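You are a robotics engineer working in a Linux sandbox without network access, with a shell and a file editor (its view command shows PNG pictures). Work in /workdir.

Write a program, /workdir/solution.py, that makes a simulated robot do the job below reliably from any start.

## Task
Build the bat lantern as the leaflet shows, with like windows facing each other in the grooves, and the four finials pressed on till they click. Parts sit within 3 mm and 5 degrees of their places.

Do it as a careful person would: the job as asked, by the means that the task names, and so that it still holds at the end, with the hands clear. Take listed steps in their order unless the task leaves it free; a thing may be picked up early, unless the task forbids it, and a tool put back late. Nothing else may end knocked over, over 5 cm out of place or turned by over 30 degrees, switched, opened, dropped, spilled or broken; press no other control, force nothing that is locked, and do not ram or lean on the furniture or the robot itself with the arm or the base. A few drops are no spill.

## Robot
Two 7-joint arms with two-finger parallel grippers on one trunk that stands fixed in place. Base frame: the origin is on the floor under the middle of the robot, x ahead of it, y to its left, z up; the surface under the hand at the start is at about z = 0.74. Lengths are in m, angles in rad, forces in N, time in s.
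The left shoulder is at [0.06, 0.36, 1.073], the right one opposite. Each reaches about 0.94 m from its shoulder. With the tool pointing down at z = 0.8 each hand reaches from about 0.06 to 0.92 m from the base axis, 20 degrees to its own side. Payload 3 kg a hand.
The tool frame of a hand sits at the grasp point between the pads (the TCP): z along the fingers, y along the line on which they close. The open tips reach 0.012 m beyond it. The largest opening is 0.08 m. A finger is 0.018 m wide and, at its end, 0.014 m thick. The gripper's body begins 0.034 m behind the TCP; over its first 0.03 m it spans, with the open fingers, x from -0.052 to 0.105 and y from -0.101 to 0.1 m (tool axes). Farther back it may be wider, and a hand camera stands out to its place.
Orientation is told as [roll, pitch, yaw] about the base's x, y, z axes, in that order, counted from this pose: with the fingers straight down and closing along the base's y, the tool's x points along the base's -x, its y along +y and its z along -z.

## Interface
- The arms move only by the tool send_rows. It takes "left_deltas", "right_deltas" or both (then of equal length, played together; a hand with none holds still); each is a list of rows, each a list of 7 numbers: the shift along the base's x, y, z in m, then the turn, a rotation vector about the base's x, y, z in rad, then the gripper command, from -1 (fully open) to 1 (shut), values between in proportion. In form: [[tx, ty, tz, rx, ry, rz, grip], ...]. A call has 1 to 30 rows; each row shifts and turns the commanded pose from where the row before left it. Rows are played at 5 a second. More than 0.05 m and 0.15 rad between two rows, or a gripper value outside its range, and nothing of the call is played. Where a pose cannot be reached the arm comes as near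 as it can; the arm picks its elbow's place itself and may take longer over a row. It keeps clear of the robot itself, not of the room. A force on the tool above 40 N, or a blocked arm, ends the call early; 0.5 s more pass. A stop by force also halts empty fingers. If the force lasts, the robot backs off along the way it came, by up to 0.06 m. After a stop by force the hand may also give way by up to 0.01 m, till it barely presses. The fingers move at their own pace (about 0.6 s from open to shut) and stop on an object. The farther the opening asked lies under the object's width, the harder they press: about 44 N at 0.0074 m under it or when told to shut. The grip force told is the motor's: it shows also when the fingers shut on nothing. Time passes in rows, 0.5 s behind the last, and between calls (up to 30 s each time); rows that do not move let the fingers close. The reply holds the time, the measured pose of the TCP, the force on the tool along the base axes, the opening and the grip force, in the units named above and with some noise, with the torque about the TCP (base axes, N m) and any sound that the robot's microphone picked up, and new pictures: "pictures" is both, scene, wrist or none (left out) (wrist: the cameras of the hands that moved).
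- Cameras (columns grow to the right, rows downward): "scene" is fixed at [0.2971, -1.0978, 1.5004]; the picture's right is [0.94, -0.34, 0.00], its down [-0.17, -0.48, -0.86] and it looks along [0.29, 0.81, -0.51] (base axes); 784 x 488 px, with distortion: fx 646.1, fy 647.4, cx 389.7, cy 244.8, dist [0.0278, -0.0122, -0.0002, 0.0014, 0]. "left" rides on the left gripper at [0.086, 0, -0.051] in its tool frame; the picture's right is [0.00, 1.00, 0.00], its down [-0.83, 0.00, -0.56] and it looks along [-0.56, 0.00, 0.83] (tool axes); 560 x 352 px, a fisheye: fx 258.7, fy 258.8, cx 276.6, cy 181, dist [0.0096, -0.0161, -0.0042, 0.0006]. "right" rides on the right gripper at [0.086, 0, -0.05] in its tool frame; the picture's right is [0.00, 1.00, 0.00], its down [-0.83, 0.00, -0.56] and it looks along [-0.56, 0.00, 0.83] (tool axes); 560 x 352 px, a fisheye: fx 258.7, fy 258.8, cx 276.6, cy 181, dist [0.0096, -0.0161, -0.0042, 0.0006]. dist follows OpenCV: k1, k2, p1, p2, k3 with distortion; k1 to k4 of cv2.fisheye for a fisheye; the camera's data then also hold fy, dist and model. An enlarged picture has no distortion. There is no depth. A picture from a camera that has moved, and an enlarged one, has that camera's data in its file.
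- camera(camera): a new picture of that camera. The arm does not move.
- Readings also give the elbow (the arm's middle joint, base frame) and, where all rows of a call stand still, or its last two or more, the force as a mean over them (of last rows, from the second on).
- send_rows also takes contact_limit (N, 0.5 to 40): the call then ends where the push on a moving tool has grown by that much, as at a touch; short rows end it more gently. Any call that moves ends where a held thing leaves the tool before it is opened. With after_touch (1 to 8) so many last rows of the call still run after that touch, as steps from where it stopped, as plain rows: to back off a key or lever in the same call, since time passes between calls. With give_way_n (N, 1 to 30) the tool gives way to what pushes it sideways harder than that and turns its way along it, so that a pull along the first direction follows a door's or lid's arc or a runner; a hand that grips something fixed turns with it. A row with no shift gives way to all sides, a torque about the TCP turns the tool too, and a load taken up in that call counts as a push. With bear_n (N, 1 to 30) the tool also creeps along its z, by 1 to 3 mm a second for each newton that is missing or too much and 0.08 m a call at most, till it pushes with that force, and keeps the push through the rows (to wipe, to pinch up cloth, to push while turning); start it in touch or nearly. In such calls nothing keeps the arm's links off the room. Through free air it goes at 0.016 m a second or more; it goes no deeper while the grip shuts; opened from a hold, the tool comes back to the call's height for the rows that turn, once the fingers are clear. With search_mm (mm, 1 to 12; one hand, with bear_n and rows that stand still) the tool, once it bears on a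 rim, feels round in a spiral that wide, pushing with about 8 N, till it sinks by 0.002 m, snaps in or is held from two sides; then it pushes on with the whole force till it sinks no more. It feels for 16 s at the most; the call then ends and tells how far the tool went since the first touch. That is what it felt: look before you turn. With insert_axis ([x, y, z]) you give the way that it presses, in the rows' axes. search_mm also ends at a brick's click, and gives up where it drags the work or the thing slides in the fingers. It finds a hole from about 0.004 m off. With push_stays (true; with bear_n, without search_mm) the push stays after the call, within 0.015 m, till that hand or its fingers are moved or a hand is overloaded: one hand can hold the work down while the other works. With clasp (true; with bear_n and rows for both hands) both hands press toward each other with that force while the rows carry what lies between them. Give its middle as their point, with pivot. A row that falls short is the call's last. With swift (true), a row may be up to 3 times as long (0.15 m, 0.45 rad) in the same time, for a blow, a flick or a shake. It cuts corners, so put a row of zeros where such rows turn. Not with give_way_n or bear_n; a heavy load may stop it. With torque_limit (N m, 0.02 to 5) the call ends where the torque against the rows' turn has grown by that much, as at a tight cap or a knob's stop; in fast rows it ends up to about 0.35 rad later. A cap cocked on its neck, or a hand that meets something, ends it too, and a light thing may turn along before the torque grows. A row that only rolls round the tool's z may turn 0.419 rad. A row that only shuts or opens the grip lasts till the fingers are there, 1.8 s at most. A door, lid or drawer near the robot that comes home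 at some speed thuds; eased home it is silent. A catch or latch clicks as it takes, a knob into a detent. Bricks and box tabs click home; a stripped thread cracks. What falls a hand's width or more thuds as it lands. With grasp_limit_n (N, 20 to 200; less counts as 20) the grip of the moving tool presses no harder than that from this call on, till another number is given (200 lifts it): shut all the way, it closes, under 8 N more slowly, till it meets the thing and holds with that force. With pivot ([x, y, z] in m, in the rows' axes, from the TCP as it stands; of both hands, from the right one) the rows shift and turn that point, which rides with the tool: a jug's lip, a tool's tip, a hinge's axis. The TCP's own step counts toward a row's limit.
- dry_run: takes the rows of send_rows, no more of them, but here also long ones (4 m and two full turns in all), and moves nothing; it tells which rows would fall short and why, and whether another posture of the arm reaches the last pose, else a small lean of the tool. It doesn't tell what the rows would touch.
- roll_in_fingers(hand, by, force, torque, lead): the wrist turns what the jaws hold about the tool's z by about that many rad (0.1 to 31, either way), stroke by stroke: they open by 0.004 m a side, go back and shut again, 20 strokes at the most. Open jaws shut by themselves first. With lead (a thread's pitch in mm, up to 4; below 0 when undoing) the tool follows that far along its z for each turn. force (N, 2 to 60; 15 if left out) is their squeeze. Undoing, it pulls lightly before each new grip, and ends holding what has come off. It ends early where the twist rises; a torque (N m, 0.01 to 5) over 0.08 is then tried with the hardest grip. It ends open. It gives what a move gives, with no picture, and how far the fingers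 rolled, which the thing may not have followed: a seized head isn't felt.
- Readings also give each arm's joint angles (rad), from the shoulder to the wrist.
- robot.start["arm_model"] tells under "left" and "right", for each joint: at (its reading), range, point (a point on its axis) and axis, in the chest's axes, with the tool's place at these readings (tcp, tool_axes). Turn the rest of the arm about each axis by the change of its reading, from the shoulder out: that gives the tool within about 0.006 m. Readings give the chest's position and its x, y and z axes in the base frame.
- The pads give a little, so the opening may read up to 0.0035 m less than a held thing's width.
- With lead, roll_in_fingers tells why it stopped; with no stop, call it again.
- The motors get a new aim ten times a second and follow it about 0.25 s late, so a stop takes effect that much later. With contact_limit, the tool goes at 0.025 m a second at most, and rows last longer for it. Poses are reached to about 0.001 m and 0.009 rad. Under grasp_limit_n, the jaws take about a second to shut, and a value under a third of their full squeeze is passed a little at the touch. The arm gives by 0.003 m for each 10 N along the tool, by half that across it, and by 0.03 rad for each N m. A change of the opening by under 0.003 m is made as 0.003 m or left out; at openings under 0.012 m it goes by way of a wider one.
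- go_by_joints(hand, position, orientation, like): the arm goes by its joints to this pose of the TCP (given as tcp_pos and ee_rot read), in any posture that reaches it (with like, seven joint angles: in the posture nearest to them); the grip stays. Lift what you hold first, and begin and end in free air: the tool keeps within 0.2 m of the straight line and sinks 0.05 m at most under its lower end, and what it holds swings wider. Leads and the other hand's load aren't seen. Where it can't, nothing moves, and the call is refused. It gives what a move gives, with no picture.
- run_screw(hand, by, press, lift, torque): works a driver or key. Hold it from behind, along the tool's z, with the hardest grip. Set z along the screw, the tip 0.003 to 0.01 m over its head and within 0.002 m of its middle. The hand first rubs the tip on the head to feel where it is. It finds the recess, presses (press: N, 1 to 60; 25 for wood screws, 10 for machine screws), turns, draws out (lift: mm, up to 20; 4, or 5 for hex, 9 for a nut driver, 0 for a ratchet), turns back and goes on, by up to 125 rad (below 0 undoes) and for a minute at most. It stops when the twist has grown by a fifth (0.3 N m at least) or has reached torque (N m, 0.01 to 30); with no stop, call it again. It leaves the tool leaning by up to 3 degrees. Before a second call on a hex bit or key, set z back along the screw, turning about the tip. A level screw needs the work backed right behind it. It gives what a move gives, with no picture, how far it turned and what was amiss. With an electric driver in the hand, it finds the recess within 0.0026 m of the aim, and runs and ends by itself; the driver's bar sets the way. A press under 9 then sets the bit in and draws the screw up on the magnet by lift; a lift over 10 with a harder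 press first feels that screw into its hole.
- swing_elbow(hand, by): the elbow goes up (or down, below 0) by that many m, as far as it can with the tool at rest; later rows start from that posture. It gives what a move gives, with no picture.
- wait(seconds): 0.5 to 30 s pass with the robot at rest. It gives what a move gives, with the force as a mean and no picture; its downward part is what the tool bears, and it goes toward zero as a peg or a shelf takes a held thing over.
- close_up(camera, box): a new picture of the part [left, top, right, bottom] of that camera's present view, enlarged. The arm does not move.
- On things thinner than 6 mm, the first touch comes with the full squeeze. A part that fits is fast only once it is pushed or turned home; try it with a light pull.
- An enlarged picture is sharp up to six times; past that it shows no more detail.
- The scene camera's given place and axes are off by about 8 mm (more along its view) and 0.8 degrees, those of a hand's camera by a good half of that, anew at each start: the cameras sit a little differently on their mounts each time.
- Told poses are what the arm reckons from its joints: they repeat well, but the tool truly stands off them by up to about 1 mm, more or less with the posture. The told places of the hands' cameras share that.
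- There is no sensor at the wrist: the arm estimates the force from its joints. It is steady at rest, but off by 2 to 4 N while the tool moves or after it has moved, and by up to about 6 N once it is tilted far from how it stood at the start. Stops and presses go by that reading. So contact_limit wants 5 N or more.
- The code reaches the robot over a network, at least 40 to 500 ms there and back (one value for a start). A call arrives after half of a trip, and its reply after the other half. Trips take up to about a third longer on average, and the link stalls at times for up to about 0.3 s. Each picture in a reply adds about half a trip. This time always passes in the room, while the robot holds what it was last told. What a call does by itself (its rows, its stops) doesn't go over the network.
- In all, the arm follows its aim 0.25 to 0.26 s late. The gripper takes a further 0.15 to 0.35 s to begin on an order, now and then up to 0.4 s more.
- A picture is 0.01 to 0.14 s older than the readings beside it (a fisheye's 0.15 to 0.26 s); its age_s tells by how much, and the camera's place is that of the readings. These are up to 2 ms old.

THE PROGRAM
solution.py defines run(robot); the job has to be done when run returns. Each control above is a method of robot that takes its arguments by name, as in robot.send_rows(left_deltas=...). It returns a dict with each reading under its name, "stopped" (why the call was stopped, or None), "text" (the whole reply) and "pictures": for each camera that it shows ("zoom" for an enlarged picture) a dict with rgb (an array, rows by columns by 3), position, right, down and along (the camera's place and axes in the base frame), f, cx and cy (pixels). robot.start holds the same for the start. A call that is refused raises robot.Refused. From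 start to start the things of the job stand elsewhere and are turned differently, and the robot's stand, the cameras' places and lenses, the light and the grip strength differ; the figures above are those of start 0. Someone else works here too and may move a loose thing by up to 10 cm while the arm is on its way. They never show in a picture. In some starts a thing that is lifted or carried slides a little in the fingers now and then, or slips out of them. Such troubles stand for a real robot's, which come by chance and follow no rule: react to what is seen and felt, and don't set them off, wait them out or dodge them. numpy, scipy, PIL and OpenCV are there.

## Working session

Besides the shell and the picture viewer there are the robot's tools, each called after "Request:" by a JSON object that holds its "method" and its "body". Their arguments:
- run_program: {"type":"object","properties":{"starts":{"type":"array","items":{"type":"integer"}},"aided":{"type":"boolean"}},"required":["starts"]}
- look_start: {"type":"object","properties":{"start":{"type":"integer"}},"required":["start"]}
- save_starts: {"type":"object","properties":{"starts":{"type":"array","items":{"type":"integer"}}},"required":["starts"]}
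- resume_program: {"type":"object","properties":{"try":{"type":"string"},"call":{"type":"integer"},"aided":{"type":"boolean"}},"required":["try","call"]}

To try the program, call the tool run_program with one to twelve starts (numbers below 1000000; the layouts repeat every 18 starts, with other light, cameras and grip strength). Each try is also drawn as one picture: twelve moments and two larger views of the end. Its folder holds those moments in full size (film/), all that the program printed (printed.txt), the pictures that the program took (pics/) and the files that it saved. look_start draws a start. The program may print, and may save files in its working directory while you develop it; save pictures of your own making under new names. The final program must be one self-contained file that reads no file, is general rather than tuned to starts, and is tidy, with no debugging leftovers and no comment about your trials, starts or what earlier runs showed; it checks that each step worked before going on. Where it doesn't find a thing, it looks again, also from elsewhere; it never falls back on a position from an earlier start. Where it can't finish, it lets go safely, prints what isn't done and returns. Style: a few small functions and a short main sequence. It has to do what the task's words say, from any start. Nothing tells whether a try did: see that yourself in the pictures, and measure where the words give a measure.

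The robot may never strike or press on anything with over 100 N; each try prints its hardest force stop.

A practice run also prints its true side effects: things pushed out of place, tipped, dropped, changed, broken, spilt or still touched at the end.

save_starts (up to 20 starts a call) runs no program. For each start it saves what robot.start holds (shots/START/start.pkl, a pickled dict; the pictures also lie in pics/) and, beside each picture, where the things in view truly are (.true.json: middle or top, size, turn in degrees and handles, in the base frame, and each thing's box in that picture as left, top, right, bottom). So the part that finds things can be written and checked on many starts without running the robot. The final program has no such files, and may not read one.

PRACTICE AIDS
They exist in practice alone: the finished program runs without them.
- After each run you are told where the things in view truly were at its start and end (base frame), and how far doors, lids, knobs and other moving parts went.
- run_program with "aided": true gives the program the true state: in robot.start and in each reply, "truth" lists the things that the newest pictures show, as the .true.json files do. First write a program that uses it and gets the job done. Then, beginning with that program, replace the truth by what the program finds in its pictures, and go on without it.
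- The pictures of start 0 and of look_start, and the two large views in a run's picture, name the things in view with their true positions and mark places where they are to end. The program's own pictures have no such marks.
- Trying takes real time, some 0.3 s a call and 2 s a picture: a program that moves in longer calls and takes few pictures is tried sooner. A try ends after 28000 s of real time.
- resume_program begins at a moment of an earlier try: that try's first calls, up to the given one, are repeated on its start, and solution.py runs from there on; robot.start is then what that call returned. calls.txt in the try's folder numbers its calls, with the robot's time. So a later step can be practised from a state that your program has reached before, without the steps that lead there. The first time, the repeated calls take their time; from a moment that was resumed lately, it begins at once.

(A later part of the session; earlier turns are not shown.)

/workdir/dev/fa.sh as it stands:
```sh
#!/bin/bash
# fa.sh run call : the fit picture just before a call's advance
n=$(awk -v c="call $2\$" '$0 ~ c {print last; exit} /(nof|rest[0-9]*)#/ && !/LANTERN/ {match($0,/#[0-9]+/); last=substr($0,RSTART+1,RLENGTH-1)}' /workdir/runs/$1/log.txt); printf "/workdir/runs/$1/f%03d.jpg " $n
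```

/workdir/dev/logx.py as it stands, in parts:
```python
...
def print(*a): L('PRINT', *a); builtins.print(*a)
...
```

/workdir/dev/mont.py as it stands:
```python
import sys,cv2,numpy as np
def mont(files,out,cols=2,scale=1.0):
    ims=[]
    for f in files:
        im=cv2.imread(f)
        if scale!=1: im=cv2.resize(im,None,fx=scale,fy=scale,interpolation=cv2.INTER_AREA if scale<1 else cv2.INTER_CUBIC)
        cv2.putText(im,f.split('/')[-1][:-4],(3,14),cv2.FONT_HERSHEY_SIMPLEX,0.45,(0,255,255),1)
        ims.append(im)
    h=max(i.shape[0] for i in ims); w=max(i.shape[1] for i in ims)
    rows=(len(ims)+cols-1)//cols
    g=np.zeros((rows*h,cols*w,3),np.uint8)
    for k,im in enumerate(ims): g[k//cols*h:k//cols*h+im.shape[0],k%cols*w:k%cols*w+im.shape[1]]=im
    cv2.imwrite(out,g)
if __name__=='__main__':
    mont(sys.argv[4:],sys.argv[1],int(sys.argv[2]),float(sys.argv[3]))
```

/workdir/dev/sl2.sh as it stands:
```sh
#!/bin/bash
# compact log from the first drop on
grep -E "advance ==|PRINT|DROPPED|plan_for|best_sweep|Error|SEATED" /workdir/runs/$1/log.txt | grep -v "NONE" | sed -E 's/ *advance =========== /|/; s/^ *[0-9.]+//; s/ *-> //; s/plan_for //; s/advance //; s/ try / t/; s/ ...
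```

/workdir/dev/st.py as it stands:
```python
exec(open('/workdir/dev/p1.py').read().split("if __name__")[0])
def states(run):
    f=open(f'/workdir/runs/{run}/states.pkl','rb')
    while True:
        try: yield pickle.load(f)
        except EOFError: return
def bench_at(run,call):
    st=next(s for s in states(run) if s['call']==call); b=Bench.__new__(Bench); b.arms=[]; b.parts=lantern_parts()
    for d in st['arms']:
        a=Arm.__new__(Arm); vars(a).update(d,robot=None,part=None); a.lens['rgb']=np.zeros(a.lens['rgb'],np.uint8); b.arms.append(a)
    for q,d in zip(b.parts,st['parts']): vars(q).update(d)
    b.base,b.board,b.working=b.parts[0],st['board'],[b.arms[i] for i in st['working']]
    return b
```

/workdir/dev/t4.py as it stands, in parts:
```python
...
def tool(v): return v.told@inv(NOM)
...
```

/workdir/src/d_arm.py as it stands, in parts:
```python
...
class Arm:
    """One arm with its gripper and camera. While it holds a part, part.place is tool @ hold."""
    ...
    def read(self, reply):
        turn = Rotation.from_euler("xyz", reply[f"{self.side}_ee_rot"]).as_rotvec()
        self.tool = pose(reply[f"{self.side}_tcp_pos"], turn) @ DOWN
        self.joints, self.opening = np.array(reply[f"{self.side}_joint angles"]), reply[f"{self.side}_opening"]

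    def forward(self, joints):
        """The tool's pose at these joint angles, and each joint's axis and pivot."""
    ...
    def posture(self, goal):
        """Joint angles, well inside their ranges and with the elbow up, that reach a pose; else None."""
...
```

```bash
cd /workdir && for s in 38 53 41; do echo "=== $s"; dev/sl2.sh 019_start$s 230 | head -${N:-34}; done
```

```text
=== 38
post #2 t1 c73 post w18 right -7/0>-7/0 seat cost 2.5 goal [692, -110, 753]  ! the post slipped out of the fingers 
post #2 t2 c84 
post #2 t3 c101 best_sweep right [668, -17, 792] pull [-77, 45, 0] 
post #2 t4 c107 
post #2 t5 c122 post w18 left -100/-25>0/-14 aside cost 26.8 goal [400, -120, 749] 
post #2 t6 c141 post w18 left 0/29>-97/-59 seat cost 10.2 goal [692, -110, 753] SEATED 
post #3 t1 c159 post w18 left -7/0>-97/0 seat cost 2.8 goal [702, -29, 753] SEATED 
post #4 t1 c178 post w18 left -7/0>-7/0 seat cost 2.2 goal [612, -99, 753] SEATED 
post #5 t1 c198 post w18 left -7/0>-7/0 seat cost 2.4 goal [622, -19, 753] SEATED 
bat w #6 t1 c221 bat w w3 right 82/0>82/0 seat cost 2.2 goal [696, -69, 763]  DROPPED bat w [681, -190, 886] frac 0.54  ! the bat w was let fall 
bat w #6 t2 c236 
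bat w #6 t3 c274 
bat w #7 t1 c274 bat w w3 right 82/0>82/0 seat cost 2.2 goal [617, -59, 763] SEATED 
bat w #6 t8 c298 best_sweep right [646, -261, 838] pull [45, 0, 0] 
bat w #6 t9 c304  ! not found: bat w 
bat w #6 t10 c427  ! not found: bat w 
bat w #6 t11 c552  ! not found: bat w 
bat w #6 t12 c679  ! not found: bat w 
bat w #6 t13 c806  ! not found: bat w 
bat w #6 t14 c929 
bat w #6 t15 c946 best_sweep right [677, -286, 839] pull [22, 39, 0] 
bat w #6 t16 c953  ! not found: bat w 
bat w #6 t17 c1078 
bat w #6 t18 c1131 best_sweep right [677, -288, 837] pull [22, 39, 0] 
bat w #6 t19 c1138  ! not found: bat w 
bat w #6 t20 c1258  ! not found: bat w 
bat w #6 t21 c1378  ! not found: bat w 
bat w #6 t22 c1494  ! not found: bat w 
bat w #6 t23 c1614  ! not found: bat w 
bat w #6 t24 c1738  ! not found: bat w 
bat w #6 t25 c1858  ! not found: bat w 
bat w #6 t26 c1974  ! not found: bat w 
bat w #6 t27 c2098  ! not found: bat w 
bat w #6 t28 c2218  ! not found: bat w 
=== 53
bat w #6 t1 c159 bat w w3 right 88/0>87/0 seat cost 2.4 goal [703, -18, 763]  DROPPED bat w [701, -37, 886] frac 0.90  ! the bat w was let fall 
bat w #6 t2 c174 
bat w #6 t3 c199 best_sweep left [744, -35, 824] pull [-29, 7, 0] 
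bat w #6 t4 c205 
bat w #6 t5 c218 best_sweep left [735, -36, 823] pull [-29, 7, 0] 
bat w #6 t6 c224 
bat w #6 t7 c237  ! there is no way to get at the bat w 
bat w #6 t8 c239 
bat w #7 t1 c252 bat w w3 right 88/0>88/0 seat cost 2.4 goal [623, -15, 763] SEATED 
bat w #6 t9 c274  ! there is no way to get at the bat w 
bat w #6 t10 c276 
bat w #6 t11 c289  ! there is no way to get at the bat w 
bat w #6 t12 c291 
bat w #6 t13 c304  ! there is no way to get at the bat w 
bat w #6 t14 c306 
bat w #6 t15 c319  ! there is no way to get at the bat w 
bat w #6 t16 c321 
bat w #6 t17 c334  ! there is no way to get at the bat w 
bat w #6 t18 c336 
bat w #6 t19 c349  ! there is no way to get at the bat w 
bat w #6 t20 c351 
bat w #6 t21 c364  ! there is no way to get at the bat w 
bat w #6 t22 c366 
bat w #6 t23 c379  ! there is no way to get at the bat w 
bat w #6 t24 c381 
bat w #6 t25 c394  ! there is no way to get at the bat w 
bat w #6 t26 c396 
bat w #6 t27 c409  ! there is no way to get at the bat w 
bat w #6 t28 c411 
bat w #6 t29 c424  ! there is no way to get at the bat w 
bat w #6 t30 c426 
bat w #6 t31 c439  ! there is no way to get at the bat w 
bat w #6 t32 c441 
bat w #6 t33 c454  ! there is no way to get at the bat w 
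=== 41
bat w #6 t1 c186 bat w w3 right 90/0>90/0 seat cost 2.9 goal [736, 19, 763]  DROPPED bat w [738, -133, 803] frac 0.13  ! the bat w was let fall 
bat w #6 t2 c201 
bat w #6 t3 c214 bat w w3 right -89/0>90/0 seat cost 3.1 goal [736, 19, 763] SEATED 
bat w #7 t1 c236 bat w w3 right 90/0>90/0 seat cost 2.9 goal [658, 18, 763]  DROPPED bat w [657, 17, 881] frac 0.99  ! the bat w was let fall 
bat w #7 t2 c250 
bat w #7 t3 c263 bat w w69 left -6/-6>0/0 aside cost 24.2 goal [460, 138, 741]  ! the fingers met something beside the bat w 
bat w #7 t4 c273 
bat w #7 t5 c286 bat w w69 right -6/-20>0/-14 aside cost 25.8 goal [460, 138, 741]  ! the fingers met something beside the bat w 
bat w #7 t6 c297 
bat w #7 t7 c310 bat w w69 left -6/8>0/14 aside cost 26.7 goal [460, 138, 741]  ! the fingers met something beside the bat w 
bat w #7 t8 c320 
bat w #7 t9 c333 bat w w69 left -6/-6>0/0 aside cost 27.2 goal [460, 138, 741]  ! the fingers met something beside the bat w 
bat w #7 t10 c342 
bat w #7 t11 c355 bat w w69 right -6/-21>0/-14 aside cost 28.8 goal [460, 138, 741]  ! the fingers met something beside the bat w 
bat w #7 t12 c366 
bat w #7 t13 c379 bat w w69 right 172/35>180/29 aside cost 29.6 goal [460, 138, 741]  ! the fingers met something beside the bat w 
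bat w #7 t14 c389 
bat w #7 t15 c403 bat w w69 left -6/8>0/14 aside cost 29.7 goal [460, 138, 741]  ! the fingers met something beside the bat w 
bat w #7 t16 c413 
bat w #7 t17 c426 bat w w69 left 173/6>180/0 aside cost 30.4 goal [461, 18, 741] 
bat w #7 t18 c445 bat w w69 left -179/-14>-179/75 seat cost 16.1 goal [658, 18, 763]  ! the bat w slipped out of the fingers 
bat w #7 t19 c458 
bat w #7 t20 c473 bat w w69 left 8/-5>0/0 aside cost 24.3 goal [460, 138, 741]  ! the fingers met something beside the bat w 
bat w #7 t21 c482 
bat w #7 t22 c495 bat w w69 left 8/8>0/14 aside cost 25.4 goal [460, 138, 741]  ! the fingers met something beside the bat w 
bat w #7 t23 c504 
bat w #7 t24 c517 bat w w69 left 8/-6>0/0 aside cost 27.3 goal [460, 138, 741]  ! the fingers met something beside the bat w 
bat w #7 t25 c526 
bat w #7 t26 c539 bat w w69 left 8/9>0/15 aside cost 28.3 goal [460, 138, 741]  ! the fingers met something beside the bat w 
bat w #7 t27 c548 
bat w #7 t28 c561 bat w w69 left -171/35>180/29 aside cost 29.7 goal [461, -102, 741]  ! the fingers met something beside the bat w 
bat w #7 t29 c571 
bat w #7 t30 c585 bat w w69 right -171/5>180/0 aside cost 30.4 goal [461, -102, 741] 
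bat w #7 t31 c606 bat w w69 left -179/-14>-179/74 seat cost 16.3 goal [658, 18, 763] SEATED 
```

```bash
cd /workdir && dev/sl2.sh 019_start45 200 | sed -n 24,36p; grep -n "play r\|LANTERN\|best_sweep" runs/019_start45/log.txt | awk -F: '$1>230' | cut -c1-230 | sed -n 1,60p
```

```text
bat w #7 t21 c420 
bat w #7 t22 c435 best_sweep right [490, -322, 773] pull [19, -72, 0] 
bat w #7 t23 c441 
bat w #7 t24 c456 best_sweep right [494, -400, 757] pull [-75, 129, 0]  ! the right arm did not arrive: stopped in row 19 (right hand): the force on the tool passed its limit at 55 N (the readings are
bat w #7 t25 c460 best_sweep right [494, -400, 757] pull [-75, 129, 0]  ! the right arm did not arrive: stopped in row 7 (right hand): the force on the tool passed its limit at 40 N (the readings are 
bat w #7 t26 c464 best_sweep right [494, -400, 757] pull [-75, 129, 0]  ! the right arm did not arrive: stopped in row 6 (right hand): the force on the tool passed its limit at 40 N (the readings are 
bat w #7 t27 c468 best_sweep right [494, -400, 757] pull [-75, 129, 0]  ! the right arm did not arrive: stopped in row 6 (right hand): the force on the tool passed its limit at 40 N (the readings are 
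bat w #7 t28 c472 best_sweep right [494, -400, 757] pull [-75, 129, 0]  ! the right arm did not arrive: stopped in row 6 (right hand): the force on the tool passed its limit at 40 N (the readings are 
bat w #7 t29 c476 best_sweep right [494, -400, 757] pull [-75, 129, 0]  ! the right arm did not arrive: stopped in row 6 (right hand): the force on the tool passed its limit at 40 N (the readings are 
bat w #7 t30 c480 best_sweep right [494, -400, 757] pull [-75, 129, 0]  ! the right arm did not arrive: stopped in row 7 (right hand): the force on the tool passed its limit at 42 N (the readings are 
bat w #7 t31 c484 best_sweep right [494, -400, 757] pull [-75, 129, 0]  ! the right arm did not arrive: stopped in row 7 (right hand): the force on the tool passed its limit at 40 N (the readings are 
bat w #7 t32 c488 best_sweep right [494, -400, 757] pull [-75, 129, 0]  ! the right arm did not arrive: stopped in row 7 (right hand): the force on the tool passed its limit at 40 N (the readings are 
bat w #7 t33 c492 best_sweep right [494, -400, 757] pull [-75, 129, 0]  ! the right arm did not arrive: None 
236: 534.5    nof#145 LANTERN sh 0.89 (0.89/1528) moved [0.51, -0.47, -0.1] [-0.0, 0.03, -0.09] at [589.6, -114.0, 746.1] rpy[-0.0, 0.0, -6.5] TRUTH d[0.6, 0.0, 0.1] yaw -97.0 tilt 0
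237: 534.5    nof#146 LANTERN sh 0.95 (0.95/3382) moved [0.86, 0.96, 0.26] [-0.0, -0.0, -0.11] at [590.4, -113.0, 746.3] rpy[-0.0, 0.0, -6.6] TRUTH d[1.5, 1.0, 0.3] yaw -97.0 tilt 0
246: 553.9    nof#150 LANTERN sh 0.88 (0.88/1500) moved [-0.14, 0.34, -0.23] [-0.0, 0.02, 0.03] at [589.4, -113.6, 746.0] rpy[-0.0, 0.0, -6.4] TRUTH d[0.4, 0.4, -0.0] yaw -97.0 tilt 0
247: 553.9    nof#151 LANTERN sh 0.95 (0.95/3192) moved [0.84, 0.67, 0.61] [-0.01, 0.0, -0.15] at [590.3, -113.0, 746.6] rpy[-0.0, 0.0, -6.6] TRUTH d[1.3, 1.0, 0.6] yaw -97.0 tilt 0
258: 553.9   -> best_sweep right [649.4, -319.9, 778.1] rpy[-180.0, -15.0, -90.0] pull [23.3, 86.9, 0.0]
259: 577.7       play r {'contact_limit': 7} err [-0.4, -0.05, 6.39] [-0.01, 0.11, -0.02] z 784.5 F [-3.2, 1.2, 0.1] w 0.0 stopped in row 5 touchan
260: 583.6       play r {'contact_limit': 15} err [-0.09, 0.92, -1.0] [-0.01, 0.11, -0.02] z 782.5 F [-0.1, -0.1, -0.3] w 0.0 
263: 592.0    nof#153 LANTERN sh 0.93 (0.93/3294) moved [-0.02, -0.06, 0.92] [0.01, -0.01, 0.06] at [589.4, -113.7, 746.9] rpy[0.0, 0.0, -6.4] TRUTH d[0.4, 0.3, 0.9] yaw -97.0 tilt 0
265: 592.0    nof#155 LANTERN sh 0.93 (0.92/3294) moved [-0.04, -0.24, 0.75] [0.01, -0.01, 0.05] at [589.4, -113.9, 746.7] rpy[0.0, 0.0, -6.4] TRUTH d[0.4, 0.1, 0.7] yaw -97.0 tilt 0
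282: 611.6   -> best_sweep right [650.2, -318.0, 777.6] rpy[-180.0, -15.0, -90.0] pull [23.3, 86.9, 0.0]
283: 632.3       play r {'contact_limit': 7} err [0.18, -0.07, 6.98] [0.22, -0.11, 0.16] z 784.6 F [-2.1, 1.1, 0.1] w 0.0 stopped in row 4 touchan
284: 638.2       play r {'contact_limit': 15} err [-0.42, 0.3, 0.0] [-0.07, 0.11, -0.36] z 783.6 F [-0.4, -0.1, -1.1] w 0.0 
287: 646.6    nof#164 LANTERN sh 0.92 (0.92/3294) moved [-0.1, -0.02, 0.91] [0.01, -0.01, 0.06] at [589.3, -113.6, 746.9] rpy[0.0, 0.0, -6.4] TRUTH d[0.3, 0.4, 0.9] yaw -97.0 tilt 0
289: 646.6    nof#166 LANTERN sh 0.92 (0.92/3294) moved [-0.09, -0.38, 0.65] [0.01, -0.01, 0.05] at [589.4, -114.0, 746.6] rpy[0.0, 0.0, -6.4] TRUTH d[0.4, 0.0, 0.6] yaw -97.0 tilt 0
306: 666.5   -> best_sweep right [650.8, -316.3, 777.1] rpy[-180.0, -15.0, -90.0] pull [23.3, 86.9, 0.0]
307: 687.3       play r {'contact_limit': 7} err [0.29, 0.14, 7.08] [0.28, -0.39, 0.11] z 784.2 F [-0.4, 0.1, 1.2] w 0.0 stopped in row 5 touchan
308: 693.2       play r {'contact_limit': 15} err [-0.3, 0.5, -0.2] [-0.13, -0.0, 0.07] z 783.0 F [-0.9, 0.8, -0.5] w 0.0 
311: 701.6    nof#175 LANTERN sh 0.93 (0.93/3294) moved [-0.1, -0.0, 0.92] [0.01, -0.01, 0.06] at [589.3, -113.6, 746.9] rpy[0.0, 0.0, -6.4] TRUTH d[0.3, 0.4, 0.9] yaw -97.0 tilt 0
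313: 701.6    nof#177 LANTERN sh 0.93 (0.93/3294) moved [-0.11, -0.34, 0.67] [0.01, -0.01, 0.05] at [589.3, -114.0, 746.6] rpy[0.0, 0.0, -6.4] TRUTH d[0.3, 0.0, 0.6] yaw -97.0 tilt 0
330: 721.3   -> best_sweep right [706.4, -306.4, 789.1] rpy[180.0, -15.0, -150.0] pull [-52.0, 30.0, 0.0]
331: 745.6       play r {'contact_limit': 7} err [0.24, -0.35, 2.71] [0.03, 0.16, -0.24] z 791.8 F [-0.9, 0.3, 2.4] w 0.0 stopped in row 7 touchan
332: 749.9       play r {'contact_limit': 15} err [-0.49, 0.15, -0.5] [-0.06, 0.11, -0.21] z 790.3 F [-0.7, 1.2, 0.3] w 0.0 
335: 756.0    nof#186 LANTERN sh 0.93 (0.93/3293) moved [-0.1, 0.26, 1.07] [0.01, -0.0, 0.06] at [589.3, -113.4, 747.0] rpy[0.0, 0.0, -6.4] TRUTH d[0.3, 0.6, 1.0] yaw -97.0 tilt 0
337: 756.0    nof#188 LANTERN sh 0.94 (0.93/3293) moved [-0.03, 0.06, 0.92] [0.01, -0.0, 0.05] at [589.4, -113.6, 746.9] rpy[0.0, 0.0, -6.4] TRUTH d[0.4, 0.4, 0.9] yaw -97.0 tilt 0
354: 776.1   -> best_sweep right [704.2, -279.9, 774.1] rpy[-180.0, -30.0, -60.0] pull [-60.0, 0.0, 0.0]
355: 792.1       play r {'contact_limit': 7} err [-0.47, -0.78, 0.33] [-0.02, -0.01, -0.19] z 774.4 F [-1.7, 1.3, -3.0] w 0.0 
356: 796.4       play r {'contact_limit': 15} err [3.03, 0.72, 1.83] [0.1, -0.34, -0.22] z 775.9 F [5.5, 1.1, 0.2] w 0.0 
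357: 798.9       play r {} err [-2.6, -0.6, -2.2] [-0.12, 0.33, 0.03] z 823.7 F [-1.8, -0.3, -1.5] w 0.0 
360: 805.7    nof#197 LANTERN sh 0.24 (0.24/3285) moved [1.52, 0.31, 0.06] [0.0, -0.0, 0.06] at [591.0, -113.3, 746.0] rpy[-0.0, 0.0, -6.4] TRUTH d[41.0, -5.3, 0.0] yaw -100.0 tilt 0
377: 818.6   -> best_sweep right [657.5, -275.7, 773.3] rpy[180.0, -15.0, -60.0] pull [-129.9, -75.0, 0.0]
378: 837.4       play r {'contact_limit': 7} err [0.27, -0.19, -0.14] [-0.14, 0.11, -0.35] z 773.2 F [-2.5, 0.5, -1.6] w 0.0 
380: 847.3       play r {'contact_limit': 15} err [2.98, 1.31, 1.66] [0.32, -0.58, 0.27] z 775.0 F [4.9, 4.5, 1.0] w 0.0 
381: 849.8       play r {} err [-2.2, -2.2, -1.9] [-0.19, 0.34, -0.1] z 823.1 F [-1.5, 1.0, -1.6] w 0.0 
384: 857.4    nof#206 LANTERN sh 0.20 (0.20/3294) moved [-0.63, -0.5, 0.11] [0.0, -0.0, -0.01] at [588.8, -114.1, 746.1] rpy[-0.0, 0.0, -6.5] TRUTH d[118.8, 16.9, 0.1] yaw -108.0 tilt 0
386: 857.4    nof#208 LANTERN sh 0.19 (0.19/3295) moved [-0.66, -0.68, 0.31] [0.0, -0.0, 0.0] at [588.8, -114.3, 746.3] rpy[-0.0, 0.0, -6.4] TRUTH d[118.8, 16.7, 0.3] yaw -108.0 tilt 0
388: 857.4    nof#210 LANTERN sh 0.20 (0.20/3295) moved [-0.64, -0.51, 0.0] [0.0, -0.0, 0.01] at [588.8, -114.1, 746.0] rpy[-0.0, 0.0, -6.4] TRUTH d[118.8, 16.9, -0.0] yaw -108.0 tilt 0
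390: 857.4    nof#212 LANTERN sh 0.20 (0.20/3291) moved [-0.56, 0.69, -0.44] [-0.0, 0.0, -0.03] at [588.9, -112.9, 745.5] rpy[-0.0, 0.0, -6.5] TRUTH d[118.9, 18.1, -0.5] yaw -108.0 tilt 0
392: 857.4    nof#214 LANTERN sh 0.21 (0.20/3294) moved [-0.64, -0.41, -0.06] [0.0, -0.0, -0.01] at [588.8, -114.0, 745.9] rpy[-0.0, 0.0, -6.5] TRUTH d[118.8, 17.0, -0.1] yaw -108.0 tilt 0
394: 938.5    nof#216 LANTERN sh 0.20 (0.20/3295) moved [-0.68, -0.49, 0.11] [0.0, -0.0, 0.0] at [588.8, -114.1, 746.1] rpy[-0.0, 0.0, -6.4] TRUTH d[118.8, 16.9, 0.1] yaw -108.0 tilt 0
396: 938.5    nof#218 LANTERN sh 0.20 (0.20/3295) moved [-0.92, -0.26, -0.42] [0.0, -0.0, -0.01] at [588.5, -113.9, 745.5] rpy[-0.0, 0.0, -6.5] TRUTH d[118.5, 17.1, -0.5] yaw -108.0 tilt 0
413: 959.0   -> best_sweep right [482.4, -328.4, 773.3] rpy[180.0, -15.0, -150.0] pull [37.5, -65.0, 0.0]
414: 984.5       play r {'contact_limit': 7} err [-0.64, 0.24, 0.76] [0.1, -0.39, 0.17] z 774.1 F [-2.0, 1.9, -0.5] w 0.0 
415: 988.2       play r {'contact_limit': 15} err [-14.54, 28.89, 2.06] [0.15, 0.3, -0.28] z 775.4 F [-0.6, 1.9, 4.4] w 0.0 stopped in row 14 toucha
416: 990.7       play r {} err [-1.5, 0.1, -2.3] [-0.38, -0.35, 0.02] z 823.1 F [-1.6, 0.4, 0.8] w 0.0 
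419: 994.2    nof#227 LANTERN sh 0.19 (0.20/3299) moved [-0.92, -0.68, 0.01] [0.0, -0.0, 0.05] at [588.5, -114.3, 746.0] rpy[-0.0, 0.0, -6.4] TRUTH d[117.5, 19.7, -0.0] yaw -108.0 tilt 0
421: 994.2    nof#229 LANTERN sh 0.19 (0.19/3294) moved [-0.86, -0.47, 0.3] [0.0, -0.0, -0.03] at [588.6, -114.1, 746.3] rpy[-0.0, 0.0, -6.5] TRUTH d[117.6, 19.9, 0.3] yaw -108.0 tilt 0
438:1013.3   -> best_sweep right [490.8, -322.8, 773.3] rpy[180.0, -15.0, -150.0] pull [19.4, -72.4, 0.0]
439:1029.6       play r {'contact_limit': 7} err [0.72, -0.28, -0.04] [-0.04, -0.14, -0.35] z 773.3 F [-1.6, -0.3, 0.2] w 0.0 
440:1033.7       play r {'contact_limit': 15} err [-7.39, 26.37, 1.86] [0.18, 0.25, 0.24] z 775.2 F [1.0, -0.4, 2.5] w 0.0 stopped in row 16 toucha
441:1036.1       play r {} err [-1.1, 0.3, -1.9] [0.12, 0.01, -0.03] z 823.3 F [-1.3, -0.1, 0.5] w 0.0 
444:1039.5    nof#238 LANTERN sh 0.20 (0.20/3284) moved [0.61, 0.41, -0.01] [0.0, 0.0, -0.01] at [590.1, -113.2, 745.9] rpy[-0.0, 0.0, -6.5] TRUTH d[119.1, 25.8, -0.1] yaw -108.0 tilt 0
446:1039.5    nof#240 LANTERN sh 0.20 (0.20/3286) moved [0.68, 0.11, 0.1] [-0.0, 0.0, -0.01] at [590.1, -113.5, 746.1] rpy[-0.0, 0.0, -6.5] TRUTH d[119.1, 25.5, 0.1] yaw -108.0 tilt 0
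463:1058.7   -> best_sweep right [494.1, -400.2, 757.8] rpy[180.0, -15.0, 180.0] pull [-75.0, 129.9, 0.0]
464:1082.9       play r {} err [0.32, 4.21, 18.26] [-1.51, -1.86, 2.97] z 816.1 F [-5.0, 2.2, 4.3] w 0.0 stopped in row 19 passed its limit at 55 N (the readings are
474:1088.5   -> best_sweep right [494.1, -400.2, 757.8] rpy[180.0, -15.0, 180.0] pull [-75.0, 129.9, 0.0]
475:1107.2       play r {} err [-0.38, 0.41, 19.26] [-1.16, 0.01, 0.2] z 817.1 F [-4.7, 4.0, 2.2] w 0.0 stopped in row 7 passed its limit at 40 N (the readings are 
485:1113.1   -> best_sweep right [494.1, -400.2, 757.8] rpy[180.0, -15.0, 180.0] pull [-75.0, 129.9, 0.0]
486:1131.7       play r {} err [-0.78, -0.49, 19.06] [-1.44, 0.19, -0.13] z 816.9 F [-4.6, 2.4, 1.8] w 0.0 stopped in row 6 passed its limit at 40 N (the readings are 
496:1137.3   -> best_sweep right [494.1, -400.2, 757.8] rpy[180.0, -15.0, 180.0] pull [-75.0, 129.9, 0.0]
497:1157.3       play r {} err [-0.18, 0.51, 18.96] [-1.44, -0.1, 0.27] z 816.8 F [-3.2, 0.9, 0.2] w 0.0018 stopped in row 6 passed its limit at 40 N (the readings are 
```

View /workdir/runs/019_start45/film.png

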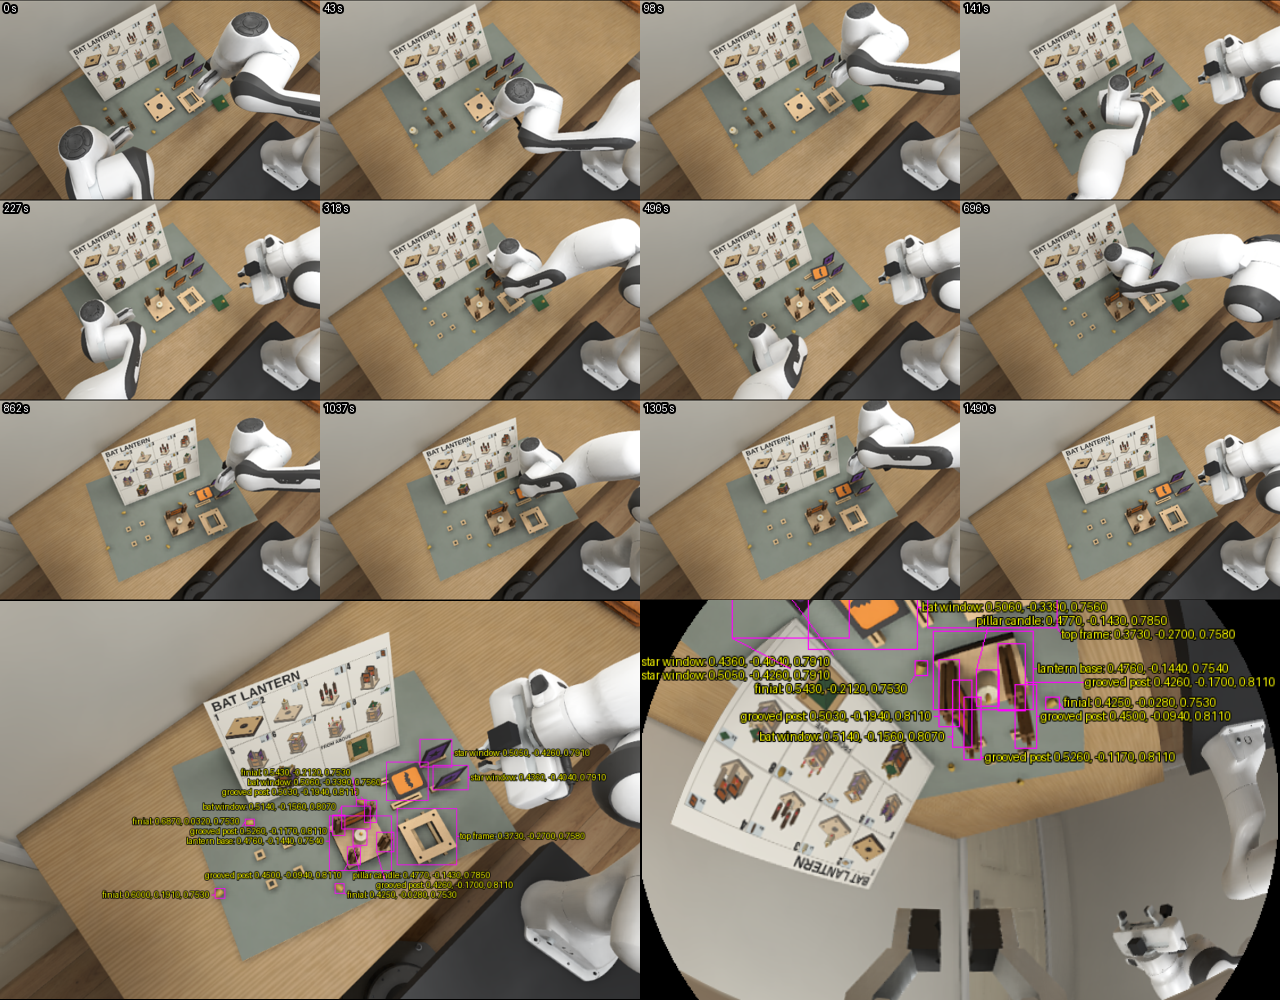

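```bash
cd /workdir && grep -n -A14 "try 13 call 302" runs/019_start52/log.txt | cut -c1-210; grep -n -A8 "try 8 call 314" runs/019_start52/log.txt | cut -c1-210; sed -n '309,316p' runs/019_start52/calls.txt | cut -c1-250; python3 - <<'EOF'
exec(open('/workdir/dev/st.py').read())
for c in (302,309,314,318):
    b=bench_at('019_start52',c); a=b.arms[0]; print(c,np.round(a.joints,2),np.round(a.tool[:3,3],3), None if a.posture(a.tool) is None else np.round(a.posture(a.tool),2))
print(np.round(a.limits,2))
EOF
```

```text
260: 576.4 advance =========== bat window #6 try 13 call 302
261- 576.4   -> plan_for bat window w69 left -173/45>0/-45 seat cost 12.6 goal [701.0, -130.0, 763.0]
262- 590.0    nof#145 LANTERN sh 0.00 (-) moved [0.0, 0.0, 0.0] [0.0, 0.0, 0.0] at [660.7, -129.5, 746.2] rpy[0.1, 0.0, -0.0] TRUTH d[-0.3, 0.5, 0.2] yaw -90.0 tilt 0
263- 590.0    nof#146 BAT sh 0.17 (0.17/601) moved [-2.08, -3.58, 0.3] [0.38, 0.2, 1.36] at [690.2, -249.6, 763.0] rpy[90.7, 0.0, -82.7] TRUTH d[148.6, -78.3, 10.4] yaw -175.0 tilt 90
264- 590.0    fit#147 BAT sh 0.18 (0.17/601) moved [-1.51, -0.29, -0.2] [-0.16, -0.04, -0.09] at [688.7, -249.9, 762.8] rpy[90.7, -0.1, -82.8] TRUTH d[147.0, -78.6, 10.2] yaw -175.0 tilt 90
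265- 590.0    fit#148 BAT sh 0.20 (0.20/601) moved [-2.71, -0.17, -0.08] [-0.2, 0.13, -0.18] at [598.2, -261.2, 761.8] rpy[-89.4, -0.2, -82.9] TRUTH d[145.9, -78.6, 10.2] yaw -175.0 tilt 90
266- 590.0    fit#149 BAT sh 0.21 (0.20/601) moved [-2.75, -0.49, -0.33] [0.14, 0.13, -0.12] at [687.4, -250.1, 762.7] rpy[90.6, 0.2, -82.8] TRUTH d[145.8, -78.7, 10.2] yaw -175.0 tilt 90
267- 590.0    fit#150 BAT sh 0.19 (0.20/601) moved [-2.57, -0.27, -0.11] [0.07, 0.08, -0.08] at [598.3, -261.3, 761.7] rpy[-89.3, 0.1, -82.8] TRUTH d[146.0, -78.7, 10.3] yaw -175.0 tilt 90
268- 590.0    fit#151 BAT sh 0.20 (0.20/601) moved [-2.77, -0.52, -0.29] [0.13, 0.13, -0.12] at [687.4, -250.1, 762.7] rpy[90.6, 0.2, -82.8] TRUTH d[145.8, -78.8, 10.2] yaw -175.0 tilt 90
269- 590.0    fit#152 BAT sh 0.18 (0.19/601) moved [-1.28, -0.3, -0.0] [0.33, 0.09, 0.1] at [599.6, -261.4, 761.8] rpy[-89.3, 0.4, -82.6] TRUTH d[147.3, -78.6, 10.4] yaw -175.0 tilt 90
270- 590.0 PRINT the bat window is not where it was seen
271- 595.4       play l {} err [0.1, 0.0, -50.4] [0.0, 0.0, 0.0] z 909.6 F [-1.4, 0.2, -0.5] w 0.0794 
272- 595.4 advance =========== bat window #6 try 14 call 309
273- 595.4 search ['bat window']
274- 599.0       play l {} err [44.24, -4.16, -33.64] [67.87, 2.44, -160.58] z 910.0 F [-1.4, 0.3, -0.5] w 0.0 
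277: 601.1 advance =========== bat window #7 try 8 call 314
278- 601.1   -> plan_for NONE bat window
279- 601.1   -> plan_for NONE bat window
280- 601.1   -> plan_for NONE bat window
281- 601.1   -> plan_for NONE bat window
282- 601.1   -> plan_for NONE bat window
283- 601.1   -> plan_for NONE bat window
284- 601.1   -> plan_for NONE bat window
285- 601.1   -> best_sweep left [707.6, -12.7, 756.0] rpy[180.0, 0.0, 90.0] pull [-45.0, 0.0, 0.0]
309 595.4 s send_rows
310 597.2 s send_rows
311 598.1 s send_rows
312 599.0 s send_rows
313 600.1 s send_rows
314 601.1 s send_rows
315 607.6 s send_rows
316 608.5 s send_rows
302 [-0.08 -0.92  0.04  2.9   0.61  0.9  -1.24] [0.394 0.316 1.094] [-0.03 -0.92  0.    2.9   0.57  0.88 -1.21]
309 [ 0.64  1.    0.49  1.17 -1.4   1.02 -1.38] [ 0.609 -0.256  0.91 ] [ 0.94  0.94  0.    1.19 -1.    0.82 -1.46]
314 [ 0.64  1.    0.49  1.17 -1.4   1.02 -1.38] [ 0.609 -0.256  0.91 ] [ 0.94  0.94  0.    1.19 -1.    0.82 -1.46]
318 [ 0.64  1.    0.49  1.17 -1.4   1.02 -1.38] [ 0.609 -0.256  0.91 ] [ 0.94  0.94  0.    1.19 -1.    0.82 -1.46]
[[-2.74  2.74]
 [-1.61  1.61]
 [-2.74  2.74]
 [ 0.65  2.92]
 [-2.74  2.74]
 [ 0.25  3.  ]
 [-3.53  1.96]]
```

```bash
cd /workdir && python3 dev/mont.py /tmp/m.png 2 0.6 $(dev/fa.sh 019_start38 298) $(dev/fa.sh 019_start38 946) $(dev/fa.sh 019_start53 199) $(dev/fa.sh 019_start53 237) $(dev/fa.sh 019_start41 263) $(dev/fa.sh 019_start41 473); grep -A70 "try 9 call 304" runs/019_start38/log.txt | grep "rest" | cut -c1-220 | head -12
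```

```text
 672.3    rest1#170 BAT sh 0.30 (0.34/743 0.24/401) moved [0.0, 0.0, 0.0] [0.0, 0.0, 0.0] at [736.3, -187.0, 774.7] rpy[14.9, -75.9, 60.5] TRUTH d[31.6, 13.5, -4.6] yaw -96.0 tilt 76
 672.3    rest18#172 BAT sh 0.41 (0.40/542 0.50/92) moved [0.0, 0.0, 0.0] [0.0, 0.0, 0.0] at [738.6, -222.1, 749.0] rpy[-94.3, -1.4, 84.0] TRUTH d[-0.1, 25.7, -44.3] yaw -96.0 tilt 76
 672.3    rest336#174 BAT sh 0.49 (0.73/275 0.26/589) moved [0.0, 0.0, 0.0] [0.0, 0.0, 0.0] at [724.5, -214.1, 753.8] rpy[-25.4, -20.3, 99.1] TRUTH d[13.6, 12.0, 1.9] yaw -96.0 tilt 76
 672.3    rest18#176 BAT sh 0.42 (0.44/583 0.56/77) moved [0.0, 0.0, 0.0] [0.0, 0.0, 0.0] at [728.5, -199.6, 747.5] rpy[89.9, -7.9, -6.1] TRUTH d[29.8, -1.3, -42.4] yaw -96.0 tilt 76
 672.3    rest336#178 BAT sh 0.49 (0.72/330 0.34/536) moved [0.0, 0.0, 0.0] [0.0, 0.0, 0.0] at [691.0, -270.5, 753.7] rpy[17.7, -10.3, -99.3] TRUTH d[-15.3, -17.7, 5.8] yaw -96.0 tilt 76
 747.8    rest1#180 BAT sh 0.37 (0.55/408 0.23/478) moved [0.0, 0.0, 0.0] [0.0, 0.0, 0.0] at [691.2, -285.5, 799.9] rpy[-159.4, -79.8, 64.5] TRUTH d[0.7, 1.8, 2.5] yaw -96.0 tilt 76
 761.0    rest1#182 BAT sh 0.28 (0.32/743 0.23/662) moved [0.0, 0.0, 0.0] [0.0, 0.0, 0.0] at [720.2, -201.9, 776.4] rpy[7.4, -75.4, 70.3] TRUTH d[17.1, -1.5, -2.4] yaw -96.0 tilt 76
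 761.0    rest18#184 BAT sh 0.33 (0.34/522 0.34/374) moved [0.0, 0.0, 0.0] [0.0, 0.0, 0.0] at [790.7, -257.1, 746.1] rpy[89.8, -10.5, -91.7] TRUTH d[51.7, -12.8, -43.7] yaw -96.0 tilt 76
 761.0    rest336#186 BAT sh 0.49 (0.76/743 0.18/694) moved [0.0, 0.0, 0.0] [0.0, 0.0, 0.0] at [700.0, -198.8, 779.4] rpy[-2.4, -76.0, 85.8] TRUTH d[0.9, 0.8, 0.3] yaw -96.0 tilt 76
 814.3    rest18#188 BAT sh 0.37 (0.37/464 -) moved [0.0, 0.0, 0.0] [0.0, 0.0, 0.0] at [689.9, -247.7, 755.9] rpy[-100.6, -2.6, -64.1] TRUTH d[35.9, 14.2, -42.4] yaw -96.0 tilt 76
 814.3    rest336#190 BAT sh 0.54 (0.74/717 0.23/457) moved [0.0, 0.0, 0.0] [0.0, 0.0, 0.0] at [699.9, -199.2, 777.3] rpy[-0.5, -76.1, 84.0] TRUTH d[1.0, 0.4, -1.9] yaw -96.0 tilt 76
 814.3    rest18#192 BAT sh 0.45 (0.42/530 0.68/62) moved [0.0, 0.0, 0.0] [0.0, 0.0, 0.0] at [732.1, -294.6, 745.8] rpy[87.0, -3.3, -174.8] TRUTH d[34.1, -6.8, -41.9] yaw -96.0 tilt 76
```

View /tmp/m.png

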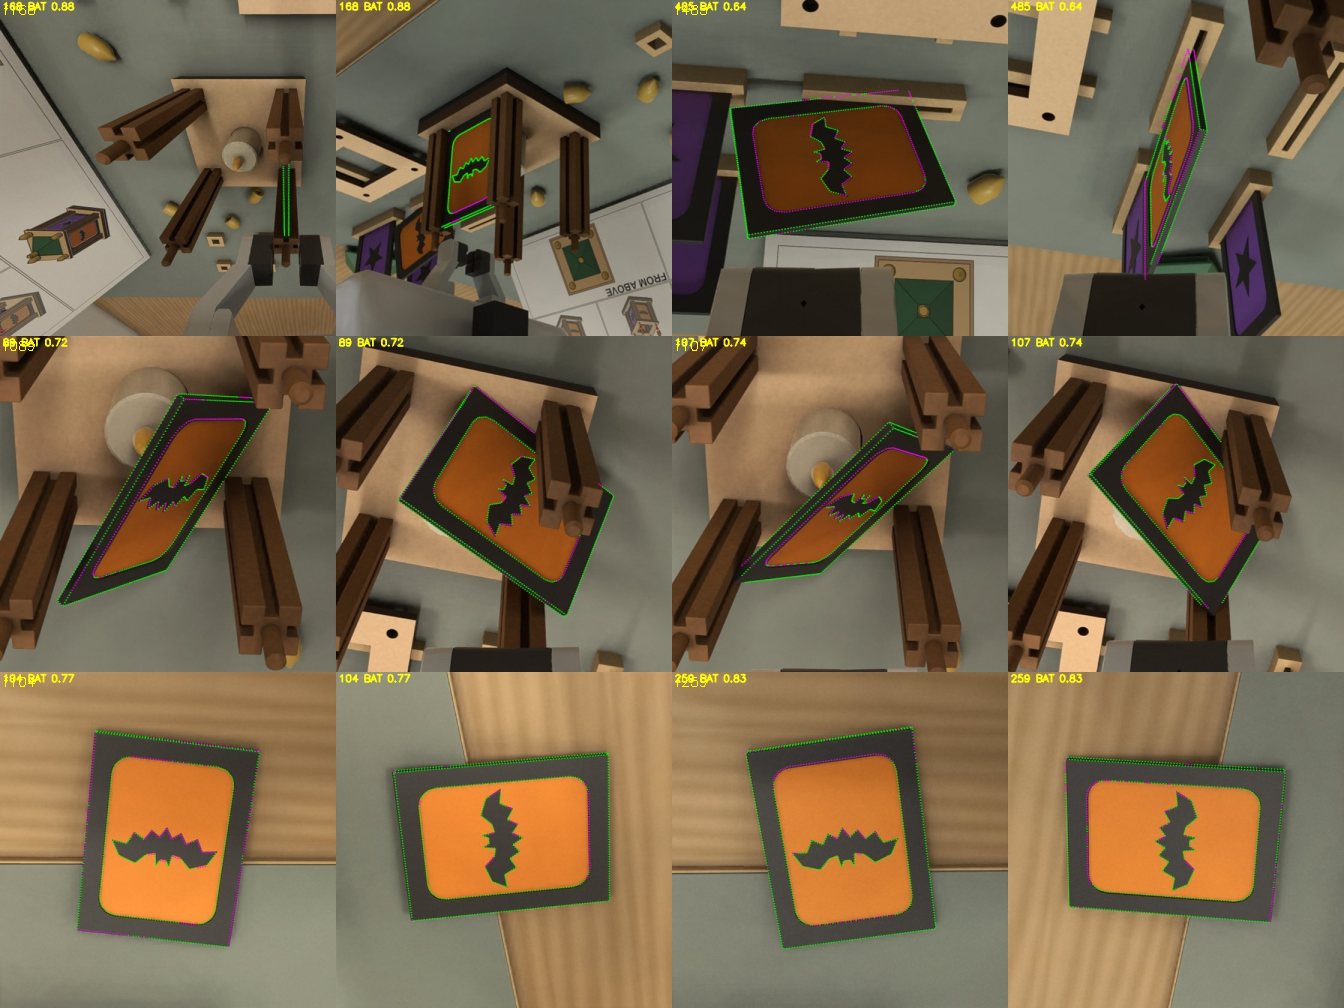

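```bash
cd /workdir && cat > /tmp/t8.py <<'EOF'
import os; os.environ['OMP_NUM_THREADS']=os.environ['OPENBLAS_NUM_THREADS']='1'
exec(open('/workdir/dev/st.py').read())
import glob
rows=[]
for run in sorted(glob.glob('/workdir/runs/01[6-9]_start*')):
    run=run.split('/')[-1]
    try: sts=list(states(run))
    except Exception: continue
    for st in sts[1:]:
        A=[]
        for d in st['arms']:
            a=Arm.__new__(Arm); vars(a).update(d); A.append(a)
        P=[np.linspace(a.tool[:3,3],a.forward(a.joints)[2][4],8) for a in A]
        d=norm(P[0][:,None]-P[1],axis=2).min(); w=st['working']
        if len(w)==1:
            a,o=A[w[0]],A[1-w[0]]; wr=P[w[0]][-1]
            rows.append((round(d,3),run,st['call'],a.side,np.round(a.tool[:3,3],2),np.round(wr,2),round(norm(wr-o.tool[:3,3]),3),round(norm(a.tool[:3,3]-o.tool[:3,3]),3)))
rows.sort(key=lambda r:r[0]); seen=set()
for r in rows:
    if (r[0],r[1]) not in seen and len(seen)<14: print(*r); seen.add((r[0],r[1]))
print(np.round(P[1-w[0]][[0,-1]],3))
EOF
python3 /tmp/t8.py
```

```text
0.151 019_start52 342 left [ 0.61 -0.26  0.91] [ 0.46 -0.18  1.07] 0.151 0.287
0.152 019_start52 347 left [ 0.61 -0.26  0.91] [ 0.46 -0.18  1.07] 0.152 0.287
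0.154 019_start52 309 left [ 0.61 -0.26  0.91] [ 0.46 -0.18  1.06] 0.154 0.287
0.176 018_start37 213 left [ 0.5  -0.2   0.96] [ 0.46 -0.12  1.17] 0.212 0.206
0.176 018_start42 262 left [ 0.57 -0.18  0.94] [ 0.49 -0.17  1.15] 0.178 0.266
0.195 018_start41 1020 left [ 0.5  -0.12  0.96] [ 0.42 -0.13  1.17] 0.203 0.258
0.199 018_start41 1007 left [ 0.54 -0.14  0.96] [ 0.4  -0.12  1.14] 0.205 0.263
0.206 018_start42 550 left [ 0.58 -0.2   0.96] [ 0.51 -0.13  1.16] 0.221 0.251
0.225 018_start40 316 left [ 0.63 -0.19  0.96] [ 0.54 -0.16  1.16] 0.227 0.3
0.232 018_start37 228 left [ 0.44 -0.1   0.96] [ 0.4  -0.07  1.18] 0.261 0.255
0.235 017_start31 454 right [0.52 0.14 0.96] [0.47 0.07 1.17] 0.269 0.252
0.241 016_start34 372 right [0.46 0.19 0.81] [0.36 0.1  0.99] 0.241 0.322
0.244 016_start28 434 left [ 0.47 -0.11  0.96] [ 0.42 -0.03  1.17] 0.289 0.254
0.247 018_start41 1080 left [ 0.54 -0.14  0.81] [ 0.37 -0.12  0.95] 0.247 0.364
[[0.396 0.315 1.096]
 [0.243 0.378 1.247]]
```

```bash
cd /workdir && python3 dev/mont.py /tmp/m.png 1 0.8 runs/019_start38/f186.jpg runs/019_start38/f190.jpg; grep -E "LANTERN|play" runs/019_start38/log.txt | awk '$1>150 && $1<260' | cut -c1-200
```

```text
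 183.1       play r {'contact_limit': 7} err [0.7, 0.42, 0.08] [0.09, 0.19, -0.15] z 792.4 F [-0.6, 0.8, 0.3] w 0.0 
 188.8       play r {'contact_limit': 15} err [-0.95, 1.12, 0.08] [-0.28, -0.09, 0.37] z 792.4 F [0.4, -0.1, -0.2] w 0.0 
 194.2    nof#69 LANTERN sh 0.93 (0.93/896) moved [0.32, 0.96, 0.2] [-0.02, 0.01, 0.16] at [657.5, -64.1, 746.5] rpy[0.0, -0.0, -7.2] TRUTH d[0.5, 0.9, 0.5] yaw -97.0 tilt 0
 194.2    nof#71 LANTERN sh 0.93 (0.93/896) moved [0.31, 0.88, 0.07] [-0.02, 0.01, 0.16] at [657.5, -64.1, 746.3] rpy[0.0, -0.0, -7.2] TRUTH d[0.5, 0.9, 0.3] yaw -97.0 tilt 0
 229.1       play l {'contact_limit': 7} err [-0.27, 0.02, 0.27] [0.13, -0.38, -0.02] z 772.9 F [-0.8, -0.1, -0.4] w 0.0279 
 239.7    nof#87 LANTERN sh 0.97 (0.97/771) moved [0.06, 1.07, 0.1] [-0.0, -0.0, -0.02] at [657.3, -64.0, 746.4] rpy[0.0, -0.0, -7.4] TRUTH d[0.3, 1.0, 0.4] yaw -97.0 tilt 0
 244.2       play l {'contact_limit': 7} err [-0.42, -0.51, 5.62] [-0.26, 0.09, -0.1] z 754.4 F [-0.4, 2.1, 0.1] w 0.0176 stopped in row 7 touchan
 259.4       play l {'contact_limit': 7} err [-0.17, -0.33, -0.22] [-0.18, -0.17, -0.03] z 755.7 F [1.4, 2.8, 0.4] w 0.0275 
```

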